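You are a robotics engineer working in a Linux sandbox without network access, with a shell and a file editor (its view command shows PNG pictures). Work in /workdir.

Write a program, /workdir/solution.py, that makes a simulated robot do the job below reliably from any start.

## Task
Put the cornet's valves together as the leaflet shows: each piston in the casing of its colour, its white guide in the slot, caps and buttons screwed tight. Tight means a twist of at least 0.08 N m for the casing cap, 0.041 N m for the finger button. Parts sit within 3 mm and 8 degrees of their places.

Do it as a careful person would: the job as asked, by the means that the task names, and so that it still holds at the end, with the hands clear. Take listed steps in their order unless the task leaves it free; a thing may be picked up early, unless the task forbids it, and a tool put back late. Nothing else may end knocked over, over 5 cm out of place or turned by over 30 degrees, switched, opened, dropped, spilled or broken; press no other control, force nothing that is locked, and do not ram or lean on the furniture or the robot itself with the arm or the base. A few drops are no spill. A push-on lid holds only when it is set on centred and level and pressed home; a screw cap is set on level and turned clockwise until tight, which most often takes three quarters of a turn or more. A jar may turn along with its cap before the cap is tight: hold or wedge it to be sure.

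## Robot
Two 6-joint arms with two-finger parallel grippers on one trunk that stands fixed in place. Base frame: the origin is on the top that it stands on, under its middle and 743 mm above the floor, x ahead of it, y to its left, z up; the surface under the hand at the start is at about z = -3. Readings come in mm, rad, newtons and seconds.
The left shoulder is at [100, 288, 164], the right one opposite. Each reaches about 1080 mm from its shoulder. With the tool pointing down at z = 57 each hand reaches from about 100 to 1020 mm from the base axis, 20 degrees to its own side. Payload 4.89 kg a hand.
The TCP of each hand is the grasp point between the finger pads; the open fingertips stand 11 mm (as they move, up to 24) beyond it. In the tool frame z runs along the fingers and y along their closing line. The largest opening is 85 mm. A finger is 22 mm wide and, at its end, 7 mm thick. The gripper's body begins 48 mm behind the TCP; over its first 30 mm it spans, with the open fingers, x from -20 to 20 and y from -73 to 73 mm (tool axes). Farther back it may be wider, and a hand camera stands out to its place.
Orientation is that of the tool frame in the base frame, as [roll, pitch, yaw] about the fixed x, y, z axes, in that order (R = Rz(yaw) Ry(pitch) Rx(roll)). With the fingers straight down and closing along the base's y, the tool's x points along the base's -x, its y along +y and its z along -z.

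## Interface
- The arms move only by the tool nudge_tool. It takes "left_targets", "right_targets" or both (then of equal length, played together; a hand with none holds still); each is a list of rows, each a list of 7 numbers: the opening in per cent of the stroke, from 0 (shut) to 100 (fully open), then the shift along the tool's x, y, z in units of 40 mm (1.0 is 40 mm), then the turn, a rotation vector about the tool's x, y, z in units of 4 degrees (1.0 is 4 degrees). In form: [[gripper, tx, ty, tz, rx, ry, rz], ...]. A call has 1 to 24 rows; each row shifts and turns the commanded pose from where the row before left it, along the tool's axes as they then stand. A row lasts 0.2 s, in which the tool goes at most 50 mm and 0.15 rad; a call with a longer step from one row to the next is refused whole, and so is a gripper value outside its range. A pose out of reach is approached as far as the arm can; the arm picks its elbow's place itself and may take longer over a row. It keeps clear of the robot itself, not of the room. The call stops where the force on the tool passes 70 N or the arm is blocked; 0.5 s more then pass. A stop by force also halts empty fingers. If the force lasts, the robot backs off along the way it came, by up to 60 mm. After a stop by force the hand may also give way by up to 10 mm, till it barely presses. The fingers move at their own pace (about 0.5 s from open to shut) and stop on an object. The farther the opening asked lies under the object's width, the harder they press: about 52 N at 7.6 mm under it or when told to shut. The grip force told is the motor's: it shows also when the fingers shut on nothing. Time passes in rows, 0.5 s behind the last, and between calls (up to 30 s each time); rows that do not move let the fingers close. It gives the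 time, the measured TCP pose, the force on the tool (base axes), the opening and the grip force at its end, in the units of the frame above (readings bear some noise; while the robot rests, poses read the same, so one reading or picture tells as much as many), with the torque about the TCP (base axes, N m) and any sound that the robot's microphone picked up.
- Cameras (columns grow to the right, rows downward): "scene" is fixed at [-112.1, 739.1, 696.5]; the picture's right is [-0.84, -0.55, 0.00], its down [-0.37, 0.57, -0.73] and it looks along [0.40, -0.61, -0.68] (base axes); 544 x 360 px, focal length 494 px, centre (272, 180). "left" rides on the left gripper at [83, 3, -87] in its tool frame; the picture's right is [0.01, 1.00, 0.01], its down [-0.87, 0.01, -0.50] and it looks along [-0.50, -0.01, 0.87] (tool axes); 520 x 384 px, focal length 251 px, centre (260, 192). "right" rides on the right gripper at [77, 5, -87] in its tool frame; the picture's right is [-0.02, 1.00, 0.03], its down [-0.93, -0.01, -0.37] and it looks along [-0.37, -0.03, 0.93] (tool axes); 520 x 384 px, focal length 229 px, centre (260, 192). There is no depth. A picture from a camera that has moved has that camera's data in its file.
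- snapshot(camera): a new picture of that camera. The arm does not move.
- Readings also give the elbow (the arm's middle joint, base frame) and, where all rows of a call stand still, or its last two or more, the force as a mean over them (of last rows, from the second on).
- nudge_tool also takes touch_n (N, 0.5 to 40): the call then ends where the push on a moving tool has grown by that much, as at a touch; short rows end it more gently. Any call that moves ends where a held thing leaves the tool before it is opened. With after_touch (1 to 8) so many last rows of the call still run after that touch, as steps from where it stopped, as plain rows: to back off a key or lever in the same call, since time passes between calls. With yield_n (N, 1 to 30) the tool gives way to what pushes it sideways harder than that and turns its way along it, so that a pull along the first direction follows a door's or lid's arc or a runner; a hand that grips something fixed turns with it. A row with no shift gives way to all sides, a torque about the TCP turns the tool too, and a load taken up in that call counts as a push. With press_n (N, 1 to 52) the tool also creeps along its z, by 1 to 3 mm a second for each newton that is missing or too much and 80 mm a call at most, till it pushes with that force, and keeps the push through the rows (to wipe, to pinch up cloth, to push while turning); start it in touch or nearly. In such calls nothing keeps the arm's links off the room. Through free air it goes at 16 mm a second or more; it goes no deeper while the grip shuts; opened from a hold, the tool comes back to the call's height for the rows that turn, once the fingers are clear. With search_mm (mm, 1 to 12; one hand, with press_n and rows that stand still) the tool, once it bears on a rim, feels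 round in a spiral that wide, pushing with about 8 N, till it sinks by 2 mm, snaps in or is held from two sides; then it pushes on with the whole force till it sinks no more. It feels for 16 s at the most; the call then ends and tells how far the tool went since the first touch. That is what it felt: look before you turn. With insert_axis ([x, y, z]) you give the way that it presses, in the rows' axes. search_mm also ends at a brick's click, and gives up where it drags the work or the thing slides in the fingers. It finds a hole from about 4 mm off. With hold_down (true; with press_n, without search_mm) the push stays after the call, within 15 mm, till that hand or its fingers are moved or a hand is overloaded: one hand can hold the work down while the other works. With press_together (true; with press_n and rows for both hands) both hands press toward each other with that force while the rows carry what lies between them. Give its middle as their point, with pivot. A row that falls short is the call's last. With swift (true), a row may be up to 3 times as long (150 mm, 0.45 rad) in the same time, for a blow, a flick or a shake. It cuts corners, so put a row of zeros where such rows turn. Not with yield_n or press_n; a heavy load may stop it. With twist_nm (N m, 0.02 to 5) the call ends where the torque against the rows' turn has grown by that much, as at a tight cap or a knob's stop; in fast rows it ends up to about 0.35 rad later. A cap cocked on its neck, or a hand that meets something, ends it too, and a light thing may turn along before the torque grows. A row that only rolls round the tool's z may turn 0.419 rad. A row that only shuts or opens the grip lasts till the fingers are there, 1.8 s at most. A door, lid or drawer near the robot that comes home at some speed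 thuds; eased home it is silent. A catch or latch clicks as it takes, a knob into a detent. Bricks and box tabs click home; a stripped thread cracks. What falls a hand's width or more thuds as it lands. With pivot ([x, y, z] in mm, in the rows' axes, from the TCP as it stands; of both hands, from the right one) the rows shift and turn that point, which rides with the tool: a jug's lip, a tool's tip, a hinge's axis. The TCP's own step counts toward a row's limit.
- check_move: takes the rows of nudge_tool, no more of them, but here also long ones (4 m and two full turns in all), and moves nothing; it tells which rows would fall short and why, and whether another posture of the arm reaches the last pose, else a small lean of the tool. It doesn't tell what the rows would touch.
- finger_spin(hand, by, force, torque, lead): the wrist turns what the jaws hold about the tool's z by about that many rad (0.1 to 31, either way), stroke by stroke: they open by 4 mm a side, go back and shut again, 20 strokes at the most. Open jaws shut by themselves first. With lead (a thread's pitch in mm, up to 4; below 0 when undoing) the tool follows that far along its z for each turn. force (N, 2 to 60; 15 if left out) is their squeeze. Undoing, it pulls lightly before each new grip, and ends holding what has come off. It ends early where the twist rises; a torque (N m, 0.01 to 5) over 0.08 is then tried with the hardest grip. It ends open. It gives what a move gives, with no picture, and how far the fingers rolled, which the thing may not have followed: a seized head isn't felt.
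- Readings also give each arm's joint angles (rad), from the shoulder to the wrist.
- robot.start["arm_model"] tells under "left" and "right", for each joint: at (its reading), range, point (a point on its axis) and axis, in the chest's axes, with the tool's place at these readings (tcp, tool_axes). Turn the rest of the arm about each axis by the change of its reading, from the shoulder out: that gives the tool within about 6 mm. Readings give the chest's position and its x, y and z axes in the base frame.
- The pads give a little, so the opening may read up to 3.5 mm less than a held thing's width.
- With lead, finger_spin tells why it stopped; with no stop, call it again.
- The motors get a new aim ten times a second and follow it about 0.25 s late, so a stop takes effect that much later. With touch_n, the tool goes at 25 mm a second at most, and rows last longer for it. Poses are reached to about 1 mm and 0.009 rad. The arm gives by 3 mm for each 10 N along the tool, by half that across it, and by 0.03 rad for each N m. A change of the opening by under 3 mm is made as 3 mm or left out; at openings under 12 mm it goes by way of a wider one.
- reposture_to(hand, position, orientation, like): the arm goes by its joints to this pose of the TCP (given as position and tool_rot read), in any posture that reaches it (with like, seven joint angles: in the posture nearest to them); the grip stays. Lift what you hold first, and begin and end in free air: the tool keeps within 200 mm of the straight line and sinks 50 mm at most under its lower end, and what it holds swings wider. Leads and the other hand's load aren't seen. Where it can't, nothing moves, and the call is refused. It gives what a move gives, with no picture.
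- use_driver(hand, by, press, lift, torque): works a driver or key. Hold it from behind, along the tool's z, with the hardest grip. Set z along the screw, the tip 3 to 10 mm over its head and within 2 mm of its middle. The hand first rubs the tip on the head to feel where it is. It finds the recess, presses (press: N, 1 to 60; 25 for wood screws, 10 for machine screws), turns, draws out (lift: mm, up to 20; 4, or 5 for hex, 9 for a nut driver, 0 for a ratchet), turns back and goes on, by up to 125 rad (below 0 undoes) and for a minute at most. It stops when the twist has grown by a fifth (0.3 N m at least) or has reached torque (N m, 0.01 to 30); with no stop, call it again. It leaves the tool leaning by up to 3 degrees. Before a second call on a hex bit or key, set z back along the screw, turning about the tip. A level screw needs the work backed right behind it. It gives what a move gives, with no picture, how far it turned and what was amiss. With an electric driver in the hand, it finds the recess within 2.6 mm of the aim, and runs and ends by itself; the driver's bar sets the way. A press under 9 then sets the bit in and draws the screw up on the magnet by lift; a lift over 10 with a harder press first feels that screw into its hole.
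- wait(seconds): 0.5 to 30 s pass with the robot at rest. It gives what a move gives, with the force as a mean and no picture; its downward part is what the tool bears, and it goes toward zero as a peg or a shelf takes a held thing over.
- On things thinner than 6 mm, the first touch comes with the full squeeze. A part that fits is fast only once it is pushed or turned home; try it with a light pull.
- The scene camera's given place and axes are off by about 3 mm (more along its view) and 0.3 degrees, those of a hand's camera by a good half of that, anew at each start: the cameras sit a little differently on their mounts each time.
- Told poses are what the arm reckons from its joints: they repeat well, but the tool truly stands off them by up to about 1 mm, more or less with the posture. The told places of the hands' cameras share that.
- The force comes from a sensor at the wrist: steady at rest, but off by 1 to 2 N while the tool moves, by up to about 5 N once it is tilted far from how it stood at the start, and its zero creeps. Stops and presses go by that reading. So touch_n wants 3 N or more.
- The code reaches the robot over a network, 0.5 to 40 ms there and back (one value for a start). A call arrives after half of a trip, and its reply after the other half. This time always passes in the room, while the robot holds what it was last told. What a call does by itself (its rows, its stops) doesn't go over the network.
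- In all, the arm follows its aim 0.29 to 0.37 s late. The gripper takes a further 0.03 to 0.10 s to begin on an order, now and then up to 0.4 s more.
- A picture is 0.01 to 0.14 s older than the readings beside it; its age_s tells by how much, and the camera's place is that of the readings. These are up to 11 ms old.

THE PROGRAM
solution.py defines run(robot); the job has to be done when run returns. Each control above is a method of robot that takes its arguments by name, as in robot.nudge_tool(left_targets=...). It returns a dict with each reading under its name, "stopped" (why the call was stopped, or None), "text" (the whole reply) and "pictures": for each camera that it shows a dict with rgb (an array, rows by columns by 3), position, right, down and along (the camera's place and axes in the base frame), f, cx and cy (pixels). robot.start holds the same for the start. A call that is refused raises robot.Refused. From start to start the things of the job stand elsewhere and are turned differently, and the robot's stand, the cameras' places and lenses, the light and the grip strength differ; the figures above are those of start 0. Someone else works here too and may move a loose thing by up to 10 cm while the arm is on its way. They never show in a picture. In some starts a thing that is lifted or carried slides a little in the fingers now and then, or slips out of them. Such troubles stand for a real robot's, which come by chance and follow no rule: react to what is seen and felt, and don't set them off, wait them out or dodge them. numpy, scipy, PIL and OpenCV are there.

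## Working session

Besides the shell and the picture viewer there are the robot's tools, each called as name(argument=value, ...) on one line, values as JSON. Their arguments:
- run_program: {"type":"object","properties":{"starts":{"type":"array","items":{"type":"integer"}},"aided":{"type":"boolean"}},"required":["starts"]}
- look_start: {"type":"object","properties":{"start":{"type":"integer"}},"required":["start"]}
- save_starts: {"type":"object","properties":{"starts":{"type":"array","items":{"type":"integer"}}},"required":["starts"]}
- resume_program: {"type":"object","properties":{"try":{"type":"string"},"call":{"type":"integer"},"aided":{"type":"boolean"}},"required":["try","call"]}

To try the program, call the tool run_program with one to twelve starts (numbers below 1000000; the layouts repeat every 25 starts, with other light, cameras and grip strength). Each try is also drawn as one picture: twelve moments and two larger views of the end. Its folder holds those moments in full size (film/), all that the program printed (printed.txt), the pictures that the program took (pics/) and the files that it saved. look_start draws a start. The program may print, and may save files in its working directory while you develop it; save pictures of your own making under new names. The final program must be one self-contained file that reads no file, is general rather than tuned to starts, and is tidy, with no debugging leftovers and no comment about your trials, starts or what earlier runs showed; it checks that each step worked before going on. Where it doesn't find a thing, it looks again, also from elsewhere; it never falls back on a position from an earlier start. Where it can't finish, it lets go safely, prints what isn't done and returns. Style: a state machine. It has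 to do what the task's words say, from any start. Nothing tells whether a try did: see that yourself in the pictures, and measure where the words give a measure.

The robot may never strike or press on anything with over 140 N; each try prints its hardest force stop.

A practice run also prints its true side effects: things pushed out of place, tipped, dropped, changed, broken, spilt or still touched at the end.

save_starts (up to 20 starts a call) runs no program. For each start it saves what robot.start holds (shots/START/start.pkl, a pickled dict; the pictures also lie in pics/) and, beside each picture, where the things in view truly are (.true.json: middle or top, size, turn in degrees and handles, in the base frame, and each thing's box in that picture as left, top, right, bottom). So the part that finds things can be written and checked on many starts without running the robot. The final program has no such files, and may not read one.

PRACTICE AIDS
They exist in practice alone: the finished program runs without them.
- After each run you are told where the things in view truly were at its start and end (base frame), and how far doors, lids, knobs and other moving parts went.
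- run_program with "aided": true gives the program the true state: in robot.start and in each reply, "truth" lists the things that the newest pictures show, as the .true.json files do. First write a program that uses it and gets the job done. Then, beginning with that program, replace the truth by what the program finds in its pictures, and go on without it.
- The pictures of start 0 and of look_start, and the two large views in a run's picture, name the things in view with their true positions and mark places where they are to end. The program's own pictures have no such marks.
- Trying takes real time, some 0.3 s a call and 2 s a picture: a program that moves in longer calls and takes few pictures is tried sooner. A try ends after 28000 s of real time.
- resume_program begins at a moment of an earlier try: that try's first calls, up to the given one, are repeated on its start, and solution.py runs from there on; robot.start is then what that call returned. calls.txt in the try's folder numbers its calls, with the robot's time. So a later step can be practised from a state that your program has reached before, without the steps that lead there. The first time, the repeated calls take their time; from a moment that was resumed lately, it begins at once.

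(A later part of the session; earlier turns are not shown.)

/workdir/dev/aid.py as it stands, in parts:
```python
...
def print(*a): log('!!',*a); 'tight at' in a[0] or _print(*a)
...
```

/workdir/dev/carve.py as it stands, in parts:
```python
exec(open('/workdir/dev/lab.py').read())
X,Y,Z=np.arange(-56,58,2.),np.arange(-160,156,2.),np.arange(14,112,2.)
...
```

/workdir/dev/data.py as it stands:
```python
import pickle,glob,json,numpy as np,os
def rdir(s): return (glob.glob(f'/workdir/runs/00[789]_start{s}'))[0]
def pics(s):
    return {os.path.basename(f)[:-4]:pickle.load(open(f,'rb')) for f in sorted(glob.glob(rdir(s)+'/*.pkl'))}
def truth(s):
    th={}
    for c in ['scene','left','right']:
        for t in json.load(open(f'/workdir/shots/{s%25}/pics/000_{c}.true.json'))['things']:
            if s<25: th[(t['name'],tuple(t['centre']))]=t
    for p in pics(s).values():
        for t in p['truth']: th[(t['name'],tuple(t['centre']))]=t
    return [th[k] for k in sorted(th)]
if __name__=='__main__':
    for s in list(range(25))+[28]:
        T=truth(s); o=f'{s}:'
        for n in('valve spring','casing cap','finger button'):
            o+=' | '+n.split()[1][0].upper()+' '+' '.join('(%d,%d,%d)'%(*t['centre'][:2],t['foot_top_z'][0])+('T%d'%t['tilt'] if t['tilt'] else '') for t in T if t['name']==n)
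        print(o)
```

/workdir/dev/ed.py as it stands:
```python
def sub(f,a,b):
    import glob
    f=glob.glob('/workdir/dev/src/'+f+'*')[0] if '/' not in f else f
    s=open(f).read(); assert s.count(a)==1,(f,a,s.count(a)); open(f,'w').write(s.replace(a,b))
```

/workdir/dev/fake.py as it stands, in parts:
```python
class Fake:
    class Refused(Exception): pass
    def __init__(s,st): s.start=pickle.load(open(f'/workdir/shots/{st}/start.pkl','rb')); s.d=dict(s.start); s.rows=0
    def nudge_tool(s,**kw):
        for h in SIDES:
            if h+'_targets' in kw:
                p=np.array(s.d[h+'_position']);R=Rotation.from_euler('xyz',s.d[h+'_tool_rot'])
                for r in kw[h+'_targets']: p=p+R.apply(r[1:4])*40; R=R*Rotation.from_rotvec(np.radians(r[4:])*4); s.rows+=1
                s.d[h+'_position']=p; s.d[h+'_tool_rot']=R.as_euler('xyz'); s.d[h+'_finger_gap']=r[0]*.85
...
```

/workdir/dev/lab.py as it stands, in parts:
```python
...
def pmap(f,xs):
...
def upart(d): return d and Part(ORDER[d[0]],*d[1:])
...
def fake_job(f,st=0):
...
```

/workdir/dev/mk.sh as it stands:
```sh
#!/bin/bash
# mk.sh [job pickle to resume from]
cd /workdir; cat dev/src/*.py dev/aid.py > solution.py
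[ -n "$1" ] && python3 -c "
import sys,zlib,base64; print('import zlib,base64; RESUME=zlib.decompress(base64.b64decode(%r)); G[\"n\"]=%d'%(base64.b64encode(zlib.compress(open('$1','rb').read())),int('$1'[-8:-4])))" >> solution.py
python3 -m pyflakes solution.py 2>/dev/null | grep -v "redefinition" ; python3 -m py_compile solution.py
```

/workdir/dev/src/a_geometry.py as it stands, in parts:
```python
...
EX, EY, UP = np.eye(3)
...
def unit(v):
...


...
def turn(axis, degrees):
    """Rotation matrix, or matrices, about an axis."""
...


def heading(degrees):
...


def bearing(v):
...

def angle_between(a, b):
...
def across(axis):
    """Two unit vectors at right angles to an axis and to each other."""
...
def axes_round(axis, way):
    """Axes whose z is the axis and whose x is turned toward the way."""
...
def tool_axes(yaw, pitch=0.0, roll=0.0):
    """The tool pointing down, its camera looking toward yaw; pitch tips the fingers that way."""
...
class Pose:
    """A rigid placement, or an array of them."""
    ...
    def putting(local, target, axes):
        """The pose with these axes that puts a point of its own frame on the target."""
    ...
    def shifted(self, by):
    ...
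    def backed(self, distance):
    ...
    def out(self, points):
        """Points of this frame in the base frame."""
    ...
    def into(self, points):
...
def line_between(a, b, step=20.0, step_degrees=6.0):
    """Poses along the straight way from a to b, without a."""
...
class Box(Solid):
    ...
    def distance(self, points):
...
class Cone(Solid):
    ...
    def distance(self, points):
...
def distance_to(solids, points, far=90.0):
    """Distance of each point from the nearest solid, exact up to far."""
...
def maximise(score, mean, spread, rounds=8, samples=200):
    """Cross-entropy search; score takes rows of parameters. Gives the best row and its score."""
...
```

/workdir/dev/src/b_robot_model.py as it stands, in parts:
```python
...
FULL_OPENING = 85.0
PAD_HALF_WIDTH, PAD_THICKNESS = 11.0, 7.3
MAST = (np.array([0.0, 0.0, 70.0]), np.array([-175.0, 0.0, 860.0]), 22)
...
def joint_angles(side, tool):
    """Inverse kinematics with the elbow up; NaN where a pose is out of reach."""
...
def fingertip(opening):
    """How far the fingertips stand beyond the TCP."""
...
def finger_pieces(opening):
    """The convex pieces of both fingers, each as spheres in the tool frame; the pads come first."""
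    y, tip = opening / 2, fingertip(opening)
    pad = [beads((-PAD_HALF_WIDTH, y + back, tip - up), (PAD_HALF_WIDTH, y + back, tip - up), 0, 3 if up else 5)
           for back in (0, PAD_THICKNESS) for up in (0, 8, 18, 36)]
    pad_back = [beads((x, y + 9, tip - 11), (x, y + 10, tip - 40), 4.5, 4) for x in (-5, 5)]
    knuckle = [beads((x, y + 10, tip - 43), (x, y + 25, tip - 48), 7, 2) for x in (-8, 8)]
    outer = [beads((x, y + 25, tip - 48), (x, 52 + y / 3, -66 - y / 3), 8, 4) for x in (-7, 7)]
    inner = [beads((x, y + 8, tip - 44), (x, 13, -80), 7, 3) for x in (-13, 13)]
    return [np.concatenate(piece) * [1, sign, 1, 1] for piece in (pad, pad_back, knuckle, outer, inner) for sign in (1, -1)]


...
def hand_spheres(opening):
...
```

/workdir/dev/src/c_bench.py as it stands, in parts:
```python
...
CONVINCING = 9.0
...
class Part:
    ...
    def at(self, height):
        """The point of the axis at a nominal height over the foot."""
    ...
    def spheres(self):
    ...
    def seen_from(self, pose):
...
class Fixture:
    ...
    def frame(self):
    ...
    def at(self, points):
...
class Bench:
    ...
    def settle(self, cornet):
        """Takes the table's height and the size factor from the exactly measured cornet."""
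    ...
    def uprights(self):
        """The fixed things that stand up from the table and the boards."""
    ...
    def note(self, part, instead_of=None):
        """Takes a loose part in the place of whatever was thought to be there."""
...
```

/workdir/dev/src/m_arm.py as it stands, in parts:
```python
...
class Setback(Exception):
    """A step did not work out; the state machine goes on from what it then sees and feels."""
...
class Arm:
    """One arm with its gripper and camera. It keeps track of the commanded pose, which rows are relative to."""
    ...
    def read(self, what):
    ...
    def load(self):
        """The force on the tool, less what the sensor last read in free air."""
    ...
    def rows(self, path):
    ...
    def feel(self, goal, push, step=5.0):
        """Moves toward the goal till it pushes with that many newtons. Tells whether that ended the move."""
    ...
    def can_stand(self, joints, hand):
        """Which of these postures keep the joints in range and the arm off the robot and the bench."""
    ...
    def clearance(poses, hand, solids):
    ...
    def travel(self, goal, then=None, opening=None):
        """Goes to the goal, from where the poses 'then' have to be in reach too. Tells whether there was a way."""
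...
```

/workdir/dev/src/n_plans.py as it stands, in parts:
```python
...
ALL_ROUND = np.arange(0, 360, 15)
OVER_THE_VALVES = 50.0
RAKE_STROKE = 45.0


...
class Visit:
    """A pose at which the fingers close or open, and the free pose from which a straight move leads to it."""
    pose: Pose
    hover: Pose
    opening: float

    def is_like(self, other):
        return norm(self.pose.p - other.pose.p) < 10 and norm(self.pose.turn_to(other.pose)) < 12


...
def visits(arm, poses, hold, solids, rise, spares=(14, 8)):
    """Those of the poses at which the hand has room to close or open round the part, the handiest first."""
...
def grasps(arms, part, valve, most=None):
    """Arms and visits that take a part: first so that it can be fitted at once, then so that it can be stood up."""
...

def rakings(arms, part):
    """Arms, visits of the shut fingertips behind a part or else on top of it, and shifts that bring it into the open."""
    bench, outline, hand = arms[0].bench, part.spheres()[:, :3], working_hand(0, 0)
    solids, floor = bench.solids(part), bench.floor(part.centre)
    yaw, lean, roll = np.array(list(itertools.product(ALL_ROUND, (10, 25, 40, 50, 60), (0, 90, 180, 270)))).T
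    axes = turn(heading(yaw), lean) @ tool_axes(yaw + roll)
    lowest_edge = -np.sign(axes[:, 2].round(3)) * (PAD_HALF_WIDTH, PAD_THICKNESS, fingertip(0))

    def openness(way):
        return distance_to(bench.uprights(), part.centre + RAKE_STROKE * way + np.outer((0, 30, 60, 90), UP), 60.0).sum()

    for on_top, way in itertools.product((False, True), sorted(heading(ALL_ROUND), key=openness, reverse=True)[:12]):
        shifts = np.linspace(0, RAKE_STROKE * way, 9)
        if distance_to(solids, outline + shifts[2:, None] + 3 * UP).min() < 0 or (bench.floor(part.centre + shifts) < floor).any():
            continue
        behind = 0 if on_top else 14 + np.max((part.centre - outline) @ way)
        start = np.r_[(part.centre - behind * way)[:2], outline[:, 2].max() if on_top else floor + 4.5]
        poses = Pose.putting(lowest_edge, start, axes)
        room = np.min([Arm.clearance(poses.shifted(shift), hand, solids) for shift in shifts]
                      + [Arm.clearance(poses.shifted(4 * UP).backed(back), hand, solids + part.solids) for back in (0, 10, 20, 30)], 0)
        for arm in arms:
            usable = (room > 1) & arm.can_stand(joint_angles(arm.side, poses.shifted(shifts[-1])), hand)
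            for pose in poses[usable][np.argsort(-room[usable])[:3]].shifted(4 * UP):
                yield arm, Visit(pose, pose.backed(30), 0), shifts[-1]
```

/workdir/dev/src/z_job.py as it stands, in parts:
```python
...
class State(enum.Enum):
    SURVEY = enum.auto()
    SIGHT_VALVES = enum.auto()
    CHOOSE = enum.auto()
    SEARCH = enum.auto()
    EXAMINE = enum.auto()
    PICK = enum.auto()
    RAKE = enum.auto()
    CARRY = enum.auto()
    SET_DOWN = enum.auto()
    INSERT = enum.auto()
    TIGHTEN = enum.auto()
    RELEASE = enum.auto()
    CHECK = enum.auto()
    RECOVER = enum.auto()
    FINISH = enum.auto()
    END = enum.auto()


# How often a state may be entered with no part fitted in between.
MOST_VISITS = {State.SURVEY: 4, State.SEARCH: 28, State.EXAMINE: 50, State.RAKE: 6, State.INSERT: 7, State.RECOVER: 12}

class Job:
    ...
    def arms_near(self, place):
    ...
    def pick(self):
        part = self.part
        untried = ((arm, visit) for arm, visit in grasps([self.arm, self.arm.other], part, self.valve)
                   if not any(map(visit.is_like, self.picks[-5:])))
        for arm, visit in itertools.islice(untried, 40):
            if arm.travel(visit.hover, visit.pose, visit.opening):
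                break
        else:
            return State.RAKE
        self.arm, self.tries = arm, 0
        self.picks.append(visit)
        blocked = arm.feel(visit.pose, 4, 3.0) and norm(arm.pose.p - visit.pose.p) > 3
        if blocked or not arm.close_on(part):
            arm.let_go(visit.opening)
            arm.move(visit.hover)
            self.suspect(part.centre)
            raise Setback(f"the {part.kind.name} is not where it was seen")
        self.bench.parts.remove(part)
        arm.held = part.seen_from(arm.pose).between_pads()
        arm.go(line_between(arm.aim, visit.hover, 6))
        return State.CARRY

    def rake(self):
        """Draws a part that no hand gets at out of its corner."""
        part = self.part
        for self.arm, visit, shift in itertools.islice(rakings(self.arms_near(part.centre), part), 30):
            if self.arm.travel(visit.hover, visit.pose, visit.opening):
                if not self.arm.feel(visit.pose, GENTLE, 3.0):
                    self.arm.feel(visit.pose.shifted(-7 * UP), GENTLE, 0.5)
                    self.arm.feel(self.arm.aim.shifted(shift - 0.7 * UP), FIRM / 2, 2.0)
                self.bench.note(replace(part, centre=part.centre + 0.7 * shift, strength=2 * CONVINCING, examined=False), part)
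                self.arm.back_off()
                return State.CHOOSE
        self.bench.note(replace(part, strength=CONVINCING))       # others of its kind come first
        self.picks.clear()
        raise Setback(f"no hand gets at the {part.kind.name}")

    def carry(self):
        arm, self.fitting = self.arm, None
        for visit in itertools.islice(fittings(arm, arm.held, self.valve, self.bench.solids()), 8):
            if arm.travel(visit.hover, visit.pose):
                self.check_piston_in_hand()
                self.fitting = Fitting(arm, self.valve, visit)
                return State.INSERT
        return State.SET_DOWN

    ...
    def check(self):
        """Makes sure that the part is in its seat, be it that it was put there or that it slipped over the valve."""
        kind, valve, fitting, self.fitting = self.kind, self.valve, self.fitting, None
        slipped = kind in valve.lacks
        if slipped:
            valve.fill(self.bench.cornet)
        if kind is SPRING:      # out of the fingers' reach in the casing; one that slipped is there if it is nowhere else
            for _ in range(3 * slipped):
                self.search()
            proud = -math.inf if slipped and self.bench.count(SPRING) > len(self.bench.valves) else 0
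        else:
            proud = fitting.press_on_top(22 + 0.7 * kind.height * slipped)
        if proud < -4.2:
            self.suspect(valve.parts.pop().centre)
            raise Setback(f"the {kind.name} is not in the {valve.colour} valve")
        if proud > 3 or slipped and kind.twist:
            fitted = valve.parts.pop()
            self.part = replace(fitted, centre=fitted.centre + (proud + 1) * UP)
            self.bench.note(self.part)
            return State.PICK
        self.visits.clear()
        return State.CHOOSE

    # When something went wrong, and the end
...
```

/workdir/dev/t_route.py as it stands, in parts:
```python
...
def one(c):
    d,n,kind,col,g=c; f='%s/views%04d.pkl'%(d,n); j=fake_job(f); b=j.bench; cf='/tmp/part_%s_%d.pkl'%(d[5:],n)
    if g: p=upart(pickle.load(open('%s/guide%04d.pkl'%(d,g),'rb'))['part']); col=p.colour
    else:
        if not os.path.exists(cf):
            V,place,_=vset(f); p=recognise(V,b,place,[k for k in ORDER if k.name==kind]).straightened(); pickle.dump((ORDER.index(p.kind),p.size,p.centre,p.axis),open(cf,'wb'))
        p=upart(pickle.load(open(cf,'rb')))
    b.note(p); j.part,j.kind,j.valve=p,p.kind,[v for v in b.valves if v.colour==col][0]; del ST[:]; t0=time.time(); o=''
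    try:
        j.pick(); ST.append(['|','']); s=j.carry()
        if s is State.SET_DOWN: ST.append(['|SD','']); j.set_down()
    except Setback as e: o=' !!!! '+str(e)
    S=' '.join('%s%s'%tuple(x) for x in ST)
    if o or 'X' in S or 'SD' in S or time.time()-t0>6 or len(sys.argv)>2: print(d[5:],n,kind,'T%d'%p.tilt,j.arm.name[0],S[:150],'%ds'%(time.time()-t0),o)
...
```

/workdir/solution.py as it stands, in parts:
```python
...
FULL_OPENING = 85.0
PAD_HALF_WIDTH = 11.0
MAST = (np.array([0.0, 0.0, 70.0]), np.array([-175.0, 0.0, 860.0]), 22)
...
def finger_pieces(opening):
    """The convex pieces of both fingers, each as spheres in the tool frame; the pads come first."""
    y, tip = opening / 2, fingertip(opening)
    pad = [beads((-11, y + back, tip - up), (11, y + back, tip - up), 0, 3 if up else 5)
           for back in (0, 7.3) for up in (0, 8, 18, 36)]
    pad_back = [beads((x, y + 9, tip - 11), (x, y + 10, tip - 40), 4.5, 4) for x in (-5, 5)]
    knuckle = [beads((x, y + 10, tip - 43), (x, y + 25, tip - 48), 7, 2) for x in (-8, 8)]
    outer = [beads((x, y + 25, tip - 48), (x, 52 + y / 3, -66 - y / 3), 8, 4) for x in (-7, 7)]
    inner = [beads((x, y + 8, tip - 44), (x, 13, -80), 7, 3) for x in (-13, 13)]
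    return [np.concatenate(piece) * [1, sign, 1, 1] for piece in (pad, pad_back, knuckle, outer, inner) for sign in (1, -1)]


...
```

```bash
cd /workdir && python3 - <<'E'
f='dev/src/n_plans.py'; s=open(f).read()
s=s[:s.index('def rakings')]+'''def rakings(arms, part):
    """Arms, visits of the shut fingertips behind a part or else on top of it, and shifts that bring it into the open."""
    bench, outline, hand = arms[0].bench, part.spheres()[:, :3], hand_spheres(0)
    solids, floor = bench.solids(part), bench.floor(part.centre)
    yaw, lean, roll, aside = np.array(list(itertools.product(ALL_ROUND, (15, 30, 45, 60, 67, 74), (0, 90, 180, 270), (0, -1, 1)))).T
    axes = turn(heading(yaw), lean) @ tool_axes(yaw + roll)
    lowest_edge = -np.sign(axes[:, 2].round(3)) * (PAD_HALF_WIDTH, PAD_THICKNESS, fingertip(0))

    def openness(way):
        return distance_to(bench.uprights(), part.centre + RAKE_STROKE * way + np.outer((0, 30, 60, 90), UP), 60.0).sum()

    for on_top, way in itertools.product((False, True), sorted(heading(bench.cornet.yaw + ALL_ROUND), key=openness)[:-15:-1]):
        shifts = np.linspace(0, RAKE_STROKE * way, 9)
        if distance_to(solids, outline + shifts[2:, None] + 3 * UP).min() < 0 or (bench.floor(part.centre + shifts) < floor).any():
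            continue
        behind = 0 if on_top else 14 + np.max((part.centre - outline) @ way)
        start = np.r_[(part.centre - behind * way)[:2], outline[:, 2].max() if on_top else floor + 4.5]
        poses = Pose.putting(lowest_edge, start + np.outer(aside * (3 if on_top else 4.5), np.cross(UP, way)), axes)
        room = np.full(len(poses), 8.0) - 2 * np.abs(aside)
        for back, shift in [(0, shift) for shift in shifts] + [(back, 4 * UP) for back in (1, 10, 20, 30)]:
            room = np.minimum(room, Arm.clearance(poses.shifted(shift).backed(back), hand, solids + part.solids * bool(back)))
            poses, room = poses[room > 1.5], room[room > 1.5]
        poses = poses[np.argsort(-room)].shifted(4 * UP)
        for arm in arms if len(poses) else ():
            for pose in poses[arm.can_stand(joint_angles(arm.side, poses.shifted(shifts[-1])), hand)][:3]:
                yield arm, Visit(pose, pose.backed(30), 0), shifts[-1]
'''
open(f,'w').write(s)
E
cat > /tmp/b2.py <<'E'
exec(open('/workdir/dev/lab.py').read())
def one(c):
  for k in(.92,.96,1,1.04,1.09):
    j=fake_job('runs/%s/views%04d.pkl'%c); b=j.bench; p=upart(pickle.load(open('/tmp/part_%s_%d.pkl'%c,'rb'))); k0=b.size
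    q=b.cornet.frame.into(p.centre); q[2]*=k/k0
    if c[1]==971: q[1]*=k/k0
    b.settle(replace(b.cornet,size=k)); p=replace(p,size=k,centre=b.cornet.frame.out(q)); b.parts=[p]; t0=time.time()
    for a in j.arms: a.cornet=b.cornet
    g=next(grasps(j.arms,p,j.bench.valves[0]),None); t1=time.time()
    L=list(itertools.islice(rakings(j.arms_near(p.centre),p),30)); o='%s k%.2f grasp %s %ds n%d %ds'%(c,k,bool(g),t1-t0,len(L),time.time()-t1)
    for i,(a,v,s) in enumerate(L):
        if a.travel(v.hover,v.pose,0):
            o+=' #%d %s %s bearing %.0f lean %.0f y%.1f shift %.0f room %.1f t%.0f'%(i,a.name,v.pose.out([0,0,24.7])-p.centre,bearing(v.pose.R[:,2]),angle_between(v.pose.R[:,2],-UP),v.pose.R[2,1],bearing(s),Arm.clearance(v.pose,hand_spheres(0),b.solids(p)),time.time()-t1); break
    print(o)
pmap(one,[('038_start46',971),('038_start49',1229)])
E
OMP_NUM_THREADS=1 timeout 570 python3 /tmp/b2.py
```

```text
('038_start46', 971) k0.92 grasp False 12s n0 4s
('038_start49', 1229) k0.92 grasp False 17s n0 7s
('038_start46', 971) k0.96 grasp False 11s n0 3s
('038_start46', 971) k1.00 grasp False 10s n1 2s
('038_start49', 1229) k0.96 grasp False 15s n0 8s
('038_start46', 971) k1.04 grasp False 10s n2 1s #0 left [-22.86   5.91   6.71] bearing 90 lean 45 y-0.7 shift -13 room 1.6 t1
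('038_start46', 971) k1.09 grasp False 10s n0 0s
('038_start49', 1229) k1.00 grasp False 14s n0 10s
('038_start49', 1229) k1.04 grasp False 14s n0 9s
('038_start49', 1229) k1.09 grasp False 13s n0 8s
```

```bash
cd /workdir && cat > /tmp/b3.py <<'E'
exec(open('/workdir/dev/lab.py').read())
for c,B,LS,RS in ((('038_start49',1229),(0,15,30,45),(60,67,74),(90,270)),(('038_start46',971),(-90,),(30,45,60),(0,90,270))):
    j=fake_job('runs/%s/views%04d.pkl'%c); b=j.bench; p=upart(pickle.load(open('/tmp/part_%s_%d.pkl'%c,'rb'))); b.note(p); so=b.solids(p); h=hand_spheres(0); print(c,p.centre,p.spheres()[:,2].max(),b.floor(p.centre))
    for be,le,ro in itertools.product(B,LS,RS):
        R=turn(heading(be+90),le)@tool_axes(be+90+ro); e=-np.sign(R[2].round(3))*(11,7.3,fingertip(0)); P=Pose.putting(e,np.r_[p.centre[:2],p.spheres()[:,2].max()+2],R)
        D=np.array([s.distance(P.out(h[:,:3]))-h[:,3] for s in so]); i,k=np.unravel_index(D.argmin(),D.shape)
        print(be,le,ro,'%.1f'%D.min(),i,h[k],[(bool(a.can_stand(joint_angles(a.side,P)[None],h)[0])) for a in j.arms])
E
OMP_NUM_THREADS=1 timeout 570 python3 /tmp/b3.py
```

```text
('038_start49', 1229) [233.26 -52.02  11.02] 17.975758383250266 5.2477507131627625
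0 60 90 -11.8 9 [ -7.    25.   -23.28   8.  ] [True, True]
0 60 270 -11.8 9 [  7.   -25.   -23.28   8.  ] [True, True]
0 67 90 -13.7 0 [  80.  -10. -101.   26.] [False, False]
0 67 270 -7.3 9 [  7.   -25.   -23.28   8.  ] [False, False]
0 74 90 -31.0 0 [  80.  -10. -101.   26.] [False, False]
0 74 270 -3.2 9 [  7.   -25.   -23.28   8.  ] [False, False]
15 60 90 -6.2 9 [ -7.    25.   -23.28   8.  ] [True, True]
15 60 270 -6.2 9 [  7.   -25.   -23.28   8.  ] [True, True]
15 67 90 -13.7 0 [  80.  -10. -101.   26.] [False, False]
15 67 270 -1.6 9 [  7.   -25.   -23.28   8.  ] [False, False]
15 74 90 -31.0 0 [  80.  -10. -101.   26.] [False, False]
15 74 270 2.4 9 [  7.   -25.   -23.28   8.  ] [False, False]
30 60 90 -6.2 44 [ -7.   -43.   -51.76   8.  ] [True, False]
30 60 270 -6.2 44 [  7.    43.   -51.76   8.  ] [True, True]
30 67 90 -13.7 0 [  80.  -10. -101.   26.] [True, False]
30 67 270 3.0 44 [  7.    43.   -51.76   8.  ] [True, True]
30 74 90 -31.0 0 [  80.  -10. -101.   26.] [False, False]
30 74 270 4.2 22 [11.    7.3  24.72  0.  ] [False, False]
45 60 90 -13.3 44 [  0. -24. -70.  22.] [True, False]
45 60 270 -13.3 44 [  0.  24. -70.  22.] [True, True]
45 67 90 -13.7 0 [  80.  -10. -101.   26.] [True, False]
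45 67 270 -6.4 43 [  7.  52. -66.   8.] [True, True]
45 74 90 -31.0 0 [  80.  -10. -101.   26.] [True, False]
45 74 270 -1.0 8 [ -7.    25.   -23.28   8.  ] [True, False]
('038_start46', 971) [ 255.44 -207.36    0.34] 7.391832960815369 -6.411928667714697
-90 30 0 -7.9 49 [  7.  52. -66.   8.] [True, False]
-90 30 90 -5.0 49 [-5.   -9.   13.72  4.5 ] [True, False]
-90 30 270 -8.6 49 [  80.   14. -101.   26.] [True, False]
-90 45 0 -2.1 49 [ 5.    9.   13.72  4.5 ] [True, False]
-90 45 90 -2.0 49 [-5.    9.   13.72  4.5 ] [True, False]
-90 45 270 -2.0 49 [ 5.   -9.   13.72  4.5 ] [True, False]
-90 60 0 0.7 49 [-11.     7.3   24.72   0.  ] [False, False]
-90 60 90 -15.1 3 [  80.  -10. -101.   26.] [False, False]
-90 60 270 1.2 49 [ 5.5   7.3  24.72  0.  ] [False, False]
```

```bash
cd /workdir && sed -n '/^def maximise/,$p;/^def tool_axes/,/^$/p' dev/src/a_geometry.py; cat > /tmp/b4.py <<'E'
exec(open('/workdir/dev/lab.py').read())
def one(c):
  for k in(.92,1,1.09):
    j=fake_job('runs/%s/views%04d.pkl'%c); b=j.bench; p=upart(pickle.load(open('/tmp/part_%s_%d.pkl'%c,'rb'))); k0=b.size
    q=b.cornet.frame.into(p.centre); q[2]*=k/k0
    if c[1]==971: q[1]*=k/k0
    b.settle(replace(b.cornet,size=k)); p=replace(p,size=k,centre=b.cornet.frame.out(q)); b.parts=[p]; t0=time.time(); so=b.solids(p)
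    h=np.concatenate([*finger_pieces(p.width),hand_spheres(p.width+4)]); top=max(p.at(6),p.at(14),key=lambda v:v[2]); tip=fingertip(p.width)
    def poses(x):
        R=tool_axes(x[:,0],x[:,1]); return Pose.putting(np.c_[x[:,2],0*x[:,2],tip-x[:,3]],top-2*UP,R)
    def score(x):
        P=poses(x); g=np.minimum(Arm.clearance(P,h,so),np.minimum(10-abs(x[:,2]),x[:,3]-1)*2)
        return g-10*~(j.arms[0].can_stand(joint_angles(1,P),h)|j.arms[1].can_stand(joint_angles(-1,P),h))
    X=np.random.default_rng(0).uniform((0,-75,-9,1),(360,75,9,6),(3000,4)); x=X[score(X).argmax()]
    x=maximise(score,x,np.array([6,6,2,1.5])); x=x[0] if isinstance(x,tuple) else x; P=poses(x[None])[0]
    ds=np.array([(s.distance(P.out(h[:,:3]))-h[:,3]).min() for s in so])
    print(c,k,x,score(x[None]),np.argsort(ds)[:4],np.sort(ds)[:4],[round(Arm.clearance(line_between(P,P.shifted(30*unit(-P.R[:,2]*[1,1,z])),3),h,so).min(),1) for z in(0,.5,1)],time.time()-t0)
pmap(one,[('038_start46',971),('038_start49',1229)])
E
OMP_NUM_THREADS=1 timeout 570 python3 /tmp/b4.py; python3 - <<'E'
import json,glob
for s in (21,46,71,96,24,49,74,99):
    S=set()
    for f in glob.glob(f'/workdir/shots/{s}/pics/*.true.json'):
        d=json.load(open(f)); d=d if isinstance(d,list) else d.get('things',d)
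        for t in d:
            if 'button' in t['name'] or 'red p' in t['name'] or 'leaflet' in t['name']: S.add((t['name'][:3],tuple(t['centre']),max(t['size'])))
    print(s,sorted(S))
E
```

```text
def tool_axes(yaw, pitch=0.0, roll=0.0):
    """The tool pointing down, its camera looking toward yaw; pitch tips the fingers that way."""
    return turn(UP, yaw) @ turn(-EY, pitch) @ turn(EX, roll) @ POINTING_DOWN

def maximise(score, mean, spread, rounds=8, samples=200):
    """Cross-entropy search; score takes rows of parameters. Gives the best row and its score."""
    rng = np.random.default_rng(0)
    mean, root = np.array(mean, float), np.diag(np.array(spread, float))
    best, best_score = mean, -np.inf
    for _ in range(rounds):
        rows = mean + rng.standard_normal((samples, len(mean))) @ root.T
        rows[0], rows[1] = mean, best
        scores = score(rows)
        order = np.argsort(-scores)[:max(8, samples // 10)]
        best, best_score = rows[order[0]], scores[order[0]]
        offsets = rows[order] - (mean + rows[order].mean(0)) / 2
        mean = rows[order].mean(0)
        root = np.linalg.cholesky(0.9 * offsets.T @ offsets / len(order) + 0.1 * root @ root.T + 1e-12 * np.eye(len(mean)))
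    return best, float(best_score)
('038_start46', 971) 0.92 [267.58 -62.52  -8.89   2.12] [2.23] [ 0 49  1  3] [2.23 2.45 2.57 5.32] [np.float64(-1.0), np.float64(1.7), np.float64(1.1)] 1.4411420822143555
('038_start49', 1229) 0.92 [ 38.97 -58.19   8.96   1.05] [-3.54] [ 9  1  8 43] [-3.54 -3.51 -3.5   1.67] [np.float64(-3.5), np.float64(-5.2), np.float64(-5.0)] 1.9848332405090332
('038_start46', 971) 1 [266.77 -58.48  -8.54   2.27] [2.41] [ 0 49  1 69] [2.41 2.44 2.5  8.21] [np.float64(-1.4), np.float64(2.8), np.float64(1.9)] 1.3667232990264893
('038_start49', 1229) 1 [211.27  55.24  -1.9    0.86] [-0.29] [ 8  9  1 44] [-0.29 -0.29 -0.28  0.34] [np.float64(-0.3), np.float64(0.7), np.float64(0.9)] 1.8033487796783447
('038_start46', 971) 1.09 [87.31 47.84  8.72  2.19] [2.36] [49  1 69  3] [2.36 2.39 2.47 2.53] [np.float64(-3.4), np.float64(2.5), np.float64(2.3)] 1.2180845737457275
('038_start49', 1229) 1.09 [ 22.46 -64.25  -1.33   2.22] [2.29] [ 1  8  9 20] [2.29 2.31 2.33 5.89] [np.float64(2.3), np.float64(3.0), np.float64(3.6)] 1.7781994342803955
21 [('fin', (347.0, -389.0, 1.0), 17.0), ('lea', (525.0, 109.0, 126.0), 420.0), ('red', (208.0, 290.0, 53.0), 94.0)]
46 [('lea', (525.0, 109.0, 126.0), 420.0), ('red', (208.0, 290.0, 53.0), 94.0)]
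71 [('fin', (347.0, -389.0, 1.0), 17.0), ('lea', (525.0, 109.0, 126.0), 420.0), ('red', (208.0, 290.0, 53.0), 94.0)]
96 [('lea', (525.0, 109.0, 126.0), 420.0), ('red', (208.0, 290.0, 53.0), 94.0)]
24 [('fin', (152.0, -242.0, 0.0), 17.0), ('fin', (333.0, -346.0, 0.0), 17.0), ('lea', (556.0, 24.0, 126.0), 420.0), ('red', (249.0, 343.0, 52.0), 93.0)]
49 [('lea', (556.0, 24.0, 126.0), 420.0), ('red', (249.0, 343.0, 52.0), 93.0)]
74 [('fin', (152.0, -242.0, 0.0), 17.0), ('fin', (333.0, -346.0, 0.0), 17.0), ('lea', (556.0, 24.0, 126.0), 420.0), ('red', (249.0, 343.0, 52.0), 93.0)]
99 [('fin', (152.0, -242.0, 0.0), 17.0), ('fin', (333.0, -346.0, 0.0), 17.0), ('lea', (556.0, 24.0, 126.0), 420.0), ('red', (249.0, 343.0, 52.0), 93.0)]
```

```bash
cd /workdir && python3 - <<'E'
exec(open('dev/ed.py').read())
f='dev/src/n_plans.py'; s=open(f).read()
s=s[:s.index('def rakings')].rstrip()+'''
    if not most:
        yield from ((arm, visit) for arm in arms for visit in pinches(arm, part, solids))


def pinches(arm, part, solids):
    """Visits at which just the pads' ends get at a part in a tight corner; the fingers may brush its sides."""
    low, high, _ = part.kind.sections[-1]
    opening = max(part.width + 4, 13)
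    hand = np.concatenate([*finger_pieces(part.width), hand_spheres(opening)])
    least, most = np.array([(-200, 200), (-200, 200), (low + 2, high - 2), (-9, 9), (0, 6), (0, 1)]).T

    def approaches(rows, distances):
        spin, lean, along, ahead, back, climb = np.clip(rows, least, most).T
        axes = turn(part.axis, spin) @ axes_round(-part.axis, across(part.axis)[0]) @ turn(EY, lean)
        poses = Pose.putting(np.c_[ahead, 0 * ahead, fingertip(part.width) - back], part.at(along[:, None]), axes)
        way = unit(-axes[..., 2] * (1 - np.outer(1 - climb, UP)))
        return [poses.shifted(distance * way) for distance in distances]

    def room(rows, distances=(0, 8, 16, 28)):
        return np.min([arm.clearance(poses, hand, solids) - distance / 12 for poses, distance in zip(approaches(rows, distances), distances)], 0)

    def worth(rows):
        stands = sum(arm.can_stand(joint_angles(arm.side, poses), hand) * 1 for poses in approaches(rows, (0, 28)))
        return np.minimum(room(rows), 2.5) + 10 * (stands - 2) + 0.1 * np.minimum(rows[:, 4], 10 - np.abs(rows[:, 3])).clip(-9, 3)

    seeds = np.random.default_rng(0).uniform(least, most, (12000, len(least)))
    seeds = seeds[approaches(seeds, (0,))[0].R[:, 2, 2] < -0.3]
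    seeds = seeds[np.argsort(-room(seeds, (0,)))[:200]]
    for row, score in sorted((maximise(worth, seed, (6, 6, 1, 2, 1.5, 0.3)) for seed in seeds[np.argsort(-worth(seeds))[:4]]),
                             key=lambda found: -found[1]):
        if score > -0.8:
            pose, hover = approaches(row[None], (0, 28))
            yield Visit(pose[0], hover[0], opening, push=15.0)
'''
open(f,'w').write(s)
sub('n_','RAKE_STROKE = 45.0\n','')
sub('n_','''    opening: float

''','''    opening: float
    push: float = 4.0       # newtons at which that move counts as blocked

''')
f='dev/src/z_job.py'; s=open(f).read(); s=s[:s.index('    def rake(self):')]+s[s.index('    def carry(self):'):]; open(f,'w').write(s)
sub('z_','    RAKE = enum.auto()\n',''); sub('z_',' State.RAKE: 6,','')
sub('z_','''            return State.RAKE
''','''            self.bench.note(replace(part, strength=CONVINCING))       # others of its kind come first
            self.picks.clear()
            raise Setback(f"no hand gets at the {part.kind.name}")
''')
sub('z_','arm.feel(visit.pose, 4, 3.0) and','arm.feel(visit.pose, visit.push, 3.0) and')
sub('z_','''        self.visits.clear()
''','''        self.visits.clear()
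        self.picks.clear()
''')
sub('b_','PAD_HALF_WIDTH, PAD_THICKNESS = 11.0, 7.3','PAD_HALF_WIDTH = 11.0'); sub('b_','(0, PAD_THICKNESS)','(0, 7.3)')
E
sed -n '/^def axes_round/,/^$/p' dev/src/a_geometry.py
cat > /tmp/b2.py <<'E'
exec(open('/workdir/dev/lab.py').read())
def one(c):
    j=fake_job('runs/%s/views%04d.pkl'%c); b=j.bench; p=upart(pickle.load(open('/tmp/part_%s_%d.pkl'%c,'rb'))); b.note(p); t0=time.time(); so=b.solids(p); o=str(c)
    for a in j.arms:
        for v in pinches(a,p,so):
            h=p.seen_from(v.pose); o+='\n %s bearing %.0f lean %.0f cam%.1f at12 %s at8 %s room %s t%.0f'%(a.name,bearing(v.pose.R[:,2]),angle_between(v.pose.R[:,2],-UP),v.pose.R[2,0],h.at(12)-fingertip(p.width)*UP,h.at(8)-fingertip(p.width)*UP,Arm.clearance(line_between(v.pose,v.hover,7),hand_spheres(v.opening),so),time.time()-t0)
    print(o)
pmap(one,[('038_start46',971),('038_start49',1229)])
E
OMP_NUM_THREADS=1 timeout 270 python3 /tmp/b2.py;  OMP_NUM_THREADS=1 python3 dev/t_route.py '038_*4[69]' 971 1229 1314 1400
```

```text
def axes_round(axis, way):
    """Axes whose z is the axis and whose x is turned toward the way."""
    side = unit(np.cross(axis, way))
    return np.stack([np.cross(side, axis), side, axis + 0 * side], -1)

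('038_start46', 971)
 left bearing 84 lean 51 cam0.8 at12 [-10.69  -0.     1.67] at8 [-7.56 -0.   -0.87] room [ 3.21  6.59 11.03  9.65] t5
 left bearing 91 lean 44 cam-0.7 at12 [9.08 0.   2.84] at8 [ 6.27  0.   -0.05] room [ 3.27  6.35 12.06 10.88] t5
 left bearing 91 lean 44 cam-0.7 at12 [9.05 0.   2.9 ] at8 [ 6.26  0.   -0.  ] room [ 3.47  6.82 11.74  9.32] t5
 left bearing 91 lean 44 cam-0.7 at12 [9.05 0.   2.89] at8 [ 6.24  0.   -0.  ] room [ 3.3   6.38 12.15 10.64] t5
 right bearing 112 lean 41 cam-0.7 at12 [ 7.89 -0.    2.13] at8 [ 5.23 -0.   -0.9 ] room [0.28 2.97 5.09 8.03] t10
 right bearing 117 lean 47 cam0.7 at12 [-6.66 -0.    2.09] at8 [-3.7  -0.   -0.65] room [0.86 2.25 4.99 7.86] t10
 right bearing 119 lean 48 cam0.7 at12 [-6.4  -0.    2.44] at8 [-3.41 -0.   -0.26] room [0.5  3.59 3.18 4.45 5.66] t10
 right bearing 122 lean 57 cam0.8 at12 [-11.17   0.     1.25] at8 [-7.78  0.   -0.93] room [-0.32  1.99  4.82  2.45] t10
('038_start49', 1229)
 left bearing -148 lean 55 cam-0.8 at12 [-2.26  0.   -0.  ] at8 [1.01 0.   2.26] room [0.77 1.73 3.2  3.79 5.33] t8
 left bearing -148 lean 55 cam-0.8 at12 [-2.2 -0.   0. ] at8 [ 1.08 -0.    2.25] room [0.66 1.41 2.51 2.91 4.28] t8
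 left bearing -148 lean 56 cam0.8 at12 [ 2.05 -0.   -0.  ] at8 [-1.26 -0.    2.2 ] room [1.72 3.48 5.16 5.08 5.65] t8
 left bearing -149 lean 60 cam0.9 at12 [ 1.05 -0.   -0.  ] at8 [-2.38 -0.    2.01] room [1.86 4.29 5.76 5.68 6.67] t8
 right bearing -148 lean 56 cam0.8 at12 [2.14 0.   0.  ] at8 [-1.14  0.    2.25] room [1.78 4.14 5.15 5.75] t15
 right bearing -148 lean 55 cam0.8 at12 [ 2.16 -0.    0.  ] at8 [-1.11 -0.    2.25] room [1.4  2.82 4.24 4.95 5.09] t15
 right bearing -148 lean 56 cam0.8 at12 [ 2.05 -0.   -0.  ] at8 [-1.26 -0.    2.2 ] room [1.72 3.48 5.16 5.08 5.65] t15
 right bearing -149 lean 60 cam0.9 at12 [ 1.05 -0.   -0.  ] at8 [-2.38 -0.    2.01] room [1.86 4.29 5.76 5.68 6.67] t15
038_start46 971 button T180 r 19/38 | |SD 19/57 16s 
038_start49 1229 button T0 r 7/27 | |SD 1/6 22s 
038_start49 1314 button T0 r 7/27 | |SD 1/7 22s 
038_start49 1400 button T0 r 7/27 | |SD 1/6 22s 
4 cases
```

```bash
cd /workdir; dev/mk.sh; cat dev/t_smoke.py | cut -c1-200; OMP_NUM_THREADS=1 timeout 500 python3 dev/t_plan.py 0 3 9 | cut -c1-400
```

```text
exec(open('dev/lab.py').read())
for f in sys.argv[1:]:
    j=fake_job(f); V,place,b=vset(f); j.close_views=lambda *a,**k:list(V)
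    print(j.choose(),j.kind.name,j.part.centre); j.part=min(j.bench.parts,key=lambda p:norm(p.centre-place)); t0=time.time()
    if j.part.kind is PISTON:
        for a in j.arms: a.look_around=lambda *a,**k:[]
    print(j.examine(),j.part.kind.name,j.part.strength,'%.1fs'%(time.time()-t0),[(p.kind.name[0],int(min(p.strength,999)),p.examined) for p in j.bench.parts if p.credit>18]); print(j.search(),j.recove
0: sL sL sL pR pR pR cL cL cL bR[T0 lean10 pitch10 pinch[-0. -5.] stage(0, 0)](9s) bR bR
3: sL sL sR[T0 lean40 pitch40 pinch[-0. -6.]] pR pR[T0 lean10 pitch10 pinch[ -0. -15.]] pR cL[T0 lean10 pitch10 pinch[-0. -3.] stage(0, 0)](5s) cL bL[T90 lean70 pitch20 pinch[ 4. -3.] stage(90, 0)](11s) bR bR[T90 lean80 pitch10 pinch[ 0. -5.] stage(90, 0)](8s)
9: sL sL sL pR[T0 lean0 pitch0 pinch[  0. -14.]] pL[T0 lean0 pitch0 pinch[  0. -14.]] pL[T0 lean0 pitch0 pinch[  0. -14.]] cR[T0 lean30 pitch30 pinch[ 9. -4.] stage(0, 0)](5s) cR cR bL bR[T0 lean0 pitch0 pinch[-2. -4.]] bL[T90 lean70 pitch20 pinch[ 0. -3.] stage(90, 0)](11s)
```

run_program(starts=[25,53,36,38,71,49,44,47,48], aided=true)

```text
start 25: the program ran to its end; ended at 3111 s after 1600 calls; force stops 2, the hardest at 85 N; side effects: none; picture: runs/039_start25/film.png
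truly, at the start (base frame, mm): valve spring middle [365.0, 354.0, 25.0], turned 161.0 degrees; red piston middle [271.0, 401.0, 61.0], turned -62.0 degrees; valve spring middle [381.0, 183.0, 17.0], turned -52.0 degrees; green piston middle [330.0, 396.0, 61.0], turned -147.0 degrees; valve spring middle [288.0, 321.0, 25.0], turned -89.0 degrees; blue piston middle [212.0, 408.0, 61.0], turned -77.0 degrees; casing cap middle [299.0, 187.0, 3.0], turned 28.0 degrees; finger button middle [345.0, -57.0, 5.0], turned 66.0 degrees; casing cap middle [345.0, 101.0, 3.0], turned -167.0 degrees; finger button middle [90.0, -99.0, 5.0], turned 62.0 degrees; casing cap middle [91.0, 96.0, 3.0], turned -67.0 degrees; finger button middle [168.0, -165.0, 13.0], turned 169.0 degrees; leaflet middle [510.0, 26.0, 130.0], turned -101.0 degrees
truly, at the end (base frame, mm): casing cap middle [192.0, 70.0, 142.0], turned -165.0 degrees; finger button middle [198.0, 127.0, 172.0], turned -57.0 degrees; casing cap middle [198.0, 128.0, 142.0], turned 30.0 degrees; finger button middle [193.0, 98.0, 174.0], turned 123.0 degrees; casing cap middle [195.0, 99.0, 142.0], turned 131.0 degrees; finger button middle [192.0, 69.0, 172.0], turned 4.0 degrees; leaflet middle [510.0, 26.0, 130.0], turned -101.0 degrees
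Setback: the left arm was stopped on its way: stopped in row 8 (left hand): the held thing left the tool; the commanded pose is now the measured one.
Setback: the piston's guide was not seen.
Setback: the right arm was stopped on its way: stopped in row 16 (right hand): the held thing left the tool; the commanded pose is now the measured one.
Setback: the right arm was stopped on its way: stopped in row 4 (right hand): the force on the tool passed its limit at 85 N (the readings are from after the stop); the commanded pose is now the measured one.
Setback: the right arm was stopped on its way: stopped in row 2 (right hand): the force on the tool passed its limit at 78 N (the readings are from after the stop); the commanded pose is now the measured one.
Setback: the button has left the fingers.
Setback: the right arm was stopped on its way: stopped in row 6 (right hand): the held thing left the tool; the commanded pose is now the measured one.
CALL CAP

start 53: the program ran to its end; ended at 3156 s after 1600 calls; force stops 0; side effects: none; picture: runs/039_start53/film.png
truly, at the start (base frame, mm): valve spring middle [69.0, 182.0, 15.0], turned -41.0 degrees; red piston middle [259.0, 393.0, 59.0], turned -60.0 degrees; valve spring middle [295.0, 99.0, 15.0], turned 136.0 degrees; green piston middle [200.0, 399.0, 59.0], turned -145.0 degrees; blue piston middle [318.0, 389.0, 59.0], turned -75.0 degrees; casing cap middle [164.0, -335.0, 2.0], turned -86.0 degrees; finger button middle [69.0, -146.0, 4.0], turned -90.0 degrees; casing cap middle [196.0, -193.0, 10.0], turned -98.0 degrees; casing cap middle [60.0, -246.0, 2.0], turned 66.0 degrees; leaflet middle [437.0, -8.0, 129.0], turned -91.0 degrees
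truly, at the end (base frame, mm): red piston middle [195.0, 117.0, 116.0], turned -100.0 degrees; green piston middle [193.0, 89.0, 116.0], turned -91.0 degrees; blue piston middle [191.0, 60.0, 116.0], turned -100.0 degrees; casing cap middle [194.0, 88.0, 138.0], turned -45.0 degrees; finger button middle [196.0, 117.0, 167.0], turned 20.0 degrees; casing cap middle [196.0, 117.0, 138.0], turned 17.0 degrees; finger button middle [192.0, 60.0, 167.0], turned 119.0 degrees; casing cap middle [192.0, 60.0, 138.0], turned 137.0 degrees; finger button middle [271.0, -3.0, 5.0], turned 88.0 degrees
Setback: the right arm was stopped: the arm fell short.
Setback: the piston has slid in the fingers.
Setback: the piston's guide was not seen.
Setback: the piston has slid in the fingers.
Setback: the piston does not go to its seat in the green valve.
Setback: the piston does not go to its seat in the green valve.
Setback: the piston's guide was not seen.
Setback: the piston's guide was not seen.
Setback: the right arm was stopped on its way: stopped in row 6 (right hand): the held thing left the tool; the commanded pose is now the measured one.
CALL CAP

start 36: the program ran to its end; ended at 1979 s after 1004 calls; force stops 0; side effects: none; picture: runs/039_start36/film.png
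truly, at the start (base frame, mm): red piston middle [221.0, 353.0, 61.0], turned -61.0 degrees; green piston middle [338.0, 341.0, 61.0], turned -146.0 degrees; valve spring middle [362.0, 41.0, 18.0], turned -94.0 degrees; blue piston middle [280.0, 347.0, 61.0], turned -76.0 degrees; casing cap middle [350.0, -292.0, 4.0], turned -93.0 degrees; finger button middle [223.0, -293.0, 14.0], turned 48.0 degrees; casing cap middle [6.0, -215.0, 4.0], turned 49.0 degrees; leaflet middle [503.0, 15.0, 131.0], turned -101.0 degrees
truly, at the end (base frame, mm): casing cap middle [208.0, 72.0, 140.0], turned 120.0 degrees; finger button middle [208.0, 72.0, 170.0], turned 106.0 degrees; casing cap middle [202.0, 15.0, 140.0], turned 145.0 degrees; finger button middle [205.0, 44.0, 170.0], turned 0.0 degrees; casing cap middle [205.0, 44.0, 140.0], turned 158.0 degrees; finger button middle [202.0, 15.0, 170.0], turned -118.0 degrees
Setback: the right arm was stopped on its way: the arm fell short.
The valves are put together.

start 38: the program ran to its end; ended at 2840 s after 1440 calls; force stops 0; side effects: none; picture: runs/039_start38/film.png
truly, at the start (base frame, mm): valve spring middle [115.0, 66.0, 11.0], turned -85.0 degrees; red piston middle [358.0, 342.0, 51.0], turned -58.0 degrees; valve spring middle [258.0, 474.0, 11.0], turned 143.0 degrees; green piston middle [302.0, 346.0, 51.0], turned -143.0 degrees; casing cap middle [198.0, -266.0, 6.0], turned 70.0 degrees; casing cap middle [386.0, -180.0, -2.0], turned -9.0 degrees; finger button middle [163.0, -40.0, 0.0], turned -14.0 degrees; leaflet middle [560.0, 144.0, 125.0], turned -88.0 degrees
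truly, at the end (base frame, mm): red piston middle [248.0, 67.0, 106.0], turned -99.0 degrees; casing cap middle [247.0, 40.0, 126.0], turned -32.0 degrees; finger button middle [246.0, 13.0, 154.0], turned -46.0 degrees; casing cap middle [246.0, 13.0, 126.0], turned 73.0 degrees; finger button middle [247.0, 40.0, 154.0], turned 5.0 degrees; casing cap middle [249.0, 67.0, 126.0], turned 62.0 degrees; finger button middle [249.0, 66.0, 155.0], turned -66.0 degrees
Setback: the left arm was stopped on its way: the arm fell short.
Setback: the piston's guide was not seen.
Setback: the left arm was stopped: the arm fell short.
Setback: the left arm was stopped: the arm fell short.
Setback: the left arm was stopped: the arm fell short.
Setback: the left arm was stopped: the arm fell short.
The valves are put together.

start 71: the program ran to its end; ended at 2218 s after 1116 calls; force stops 0; side effects: none; picture: runs/039_start71/film.png
truly, at the start (base frame, mm): red piston middle [208.0, 290.0, 53.0], turned -53.0 degrees; valve spring middle [383.0, 58.0, 11.0], turned -158.0 degrees; green piston middle [263.0, 293.0, 53.0], turned -138.0 degrees; blue piston middle [320.0, 294.0, 53.0], turned -68.0 degrees; casing cap middle [445.0, -264.0, -2.0], turned 95.0 degrees; finger button middle [347.0, -389.0, 1.0], turned -116.0 degrees; casing cap middle [331.0, 35.0, -2.0], turned -5.0 degrees; leaflet middle [525.0, 109.0, 126.0], turned -89.0 degrees
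truly, at the end (base frame, mm): casing cap middle [234.0, -17.0, 128.0], turned 130.0 degrees; finger button middle [234.0, -17.0, 156.0], turned -22.0 degrees; casing cap middle [235.0, -44.0, 128.0], turned -126.0 degrees; finger button middle [235.0, -44.0, 156.0], turned -108.0 degrees; casing cap middle [233.0, 11.0, 128.0], turned 118.0 degrees; finger button middle [233.0, 10.0, 156.0], turned 157.0 degrees
The valves are put together.

start 49: the program ran to its end; ended at 2732 s after 1484 calls; force stops 0; side effects: none; picture: runs/039_start49/film.png
truly, at the start (base frame, mm): red piston middle [249.0, 343.0, 52.0], turned -54.0 degrees; green piston middle [194.0, 342.0, 52.0], turned -139.0 degrees; blue piston middle [305.0, 345.0, 52.0], turned -69.0 degrees; casing cap middle [188.0, -184.0, 3.0], turned 137.0 degrees; leaflet middle [556.0, 24.0, 126.0], turned -84.0 degrees
truly, at the end (base frame, mm): casing cap middle [217.0, 61.0, 126.0], turned -65.0 degrees; finger button middle [217.0, 34.0, 154.0], turned 82.0 degrees; casing cap middle [218.0, 8.0, 126.0], turned 53.0 degrees; finger button middle [217.0, 61.0, 154.0], turned 28.0 degrees; casing cap middle [217.0, 35.0, 126.0], turned 27.0 degrees; finger button middle [218.0, 8.0, 154.0], turned -21.0 degrees
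Setback: the left arm was stopped on its way: stopped in row 3 (left hand): the held thing left the tool; the commanded pose is now the measured one.
Setback: the left arm was stopped on its way: stopped in row 4 (left hand): the held thing left the tool; the commanded pose is now the measured one.
Setback: the piston's guide was not seen.
Setback: the button is not where it was seen.
The valves are put together.

start 44: the program ran to its end; ended at 1945 s after 971 calls; force stops 0; side effects: none; picture: runs/039_start44/film.png
truly, at the start (base frame, mm): red piston middle [314.0, 254.0, 56.0], turned -56.0 degrees; valve spring middle [315.0, 332.0, 12.0], turned 159.0 degrees; green piston middle [195.0, 256.0, 56.0], turned -141.0 degrees; valve spring middle [88.0, 168.0, 12.0], turned -21.0 degrees; blue piston middle [255.0, 254.0, 56.0], turned -71.0 degrees; casing cap middle [364.0, -469.0, -2.0], turned 121.0 degrees; finger button middle [361.0, -205.0, 0.0], turned -11.0 degrees; casing cap middle [359.0, -167.0, -2.0], turned -17.0 degrees; finger button middle [326.0, -80.0, 0.0], turned -106.0 degrees; leaflet middle [535.0, -68.0, 125.0], turned -99.0 degrees
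truly, at the end (base frame, mm): casing cap middle [211.0, -54.0, 136.0], turned -103.0 degrees; finger button middle [210.0, -55.0, 166.0], turned 134.0 degrees; casing cap middle [210.0, -83.0, 136.0], turned -120.0 degrees; finger button middle [210.0, -84.0, 166.0], turned 119.0 degrees; casing cap middle [211.0, -26.0, 136.0], turned 89.0 degrees; finger button middle [211.0, -26.0, 166.0], turned 98.0 degrees
The valves are put together.

start 47: the program ran to its end; ended at 2427 s after 1275 calls; force stops 0; side effects: none; picture: runs/039_start47/film.png
truly, at the start (base frame, mm): valve spring middle [272.0, 140.0, 16.0], turned -49.0 degrees; red piston middle [248.0, 275.0, 58.0], turned -58.0 degrees; valve spring middle [324.0, 365.0, 16.0], turned -133.0 degrees; green piston middle [304.0, 273.0, 58.0], turned -143.0 degrees; valve spring middle [330.0, 96.0, 16.0], turned 119.0 degrees; blue piston middle [192.0, 278.0, 58.0], turned -73.0 degrees; casing cap middle [319.0, -267.0, 8.0], turned -168.0 degrees; casing cap middle [304.0, 10.0, 3.0], turned 54.0 degrees; leaflet middle [479.0, 23.0, 131.0], turned -100.0 degrees
truly, at the end (base frame, mm): casing cap middle [192.0, -58.0, 133.0], turned -35.0 degrees; finger button middle [194.0, -4.0, 162.0], turned 137.0 degrees; casing cap middle [193.0, -31.0, 133.0], turned 109.0 degrees; finger button middle [193.0, -31.0, 162.0], turned 79.0 degrees; casing cap middle [194.0, -3.0, 133.0], turned -148.0 degrees; finger button middle [192.0, -58.0, 162.0], turned -18.0 degrees
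Setback: the piston has slid in the fingers.
Setback: the piston has slid in the fingers.
Setback: the piston does not go to its seat in the blue valve.
Setback: the piston has slid in the fingers.
Setback: the piston does not go to its seat in the blue valve.
Setback: the piston does not go to its seat in the blue valve.
Setback: the left arm was stopped on its way: stopped in row 8 (left hand): the held thing left the tool; the commanded pose is now the measured one.
The valves are put together.

start 48: the program ran to its end; ended at 2070 s after 1087 calls; force stops 0; side effects: none; picture: runs/039_start48/film.png
truly, at the start (base frame, mm): red piston middle [372.0, 359.0, 50.0], turned -59.0 degrees; green piston middle [318.0, 364.0, 50.0], turned -144.0 degrees; blue piston middle [264.0, 367.0, 50.0], turned -74.0 degrees; casing cap middle [156.0, -142.0, -3.0], turned -143.0 degrees; casing cap middle [483.0, -311.0, -3.0], turned -90.0 degrees; casing cap middle [124.0, -3.0, -3.0], turned 163.0 degrees; finger button middle [358.0, 31.0, -1.0], turned -47.0 degrees; leaflet middle [556.0, 65.0, 124.0], turned -102.0 degrees
truly, at the end (base frame, mm): casing cap middle [256.0, 60.0, 124.0], turned -92.0 degrees; finger button middle [253.0, 33.0, 150.0], turned -125.0 degrees; casing cap middle [258.0, 86.0, 123.0], turned 51.0 degrees; finger button middle [255.0, 60.0, 150.0], turned -53.0 degrees; casing cap middle [253.0, 34.0, 123.0], turned 152.0 degrees; finger button middle [257.0, 86.0, 150.0], turned 40.0 degrees
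The valves are put together.
```

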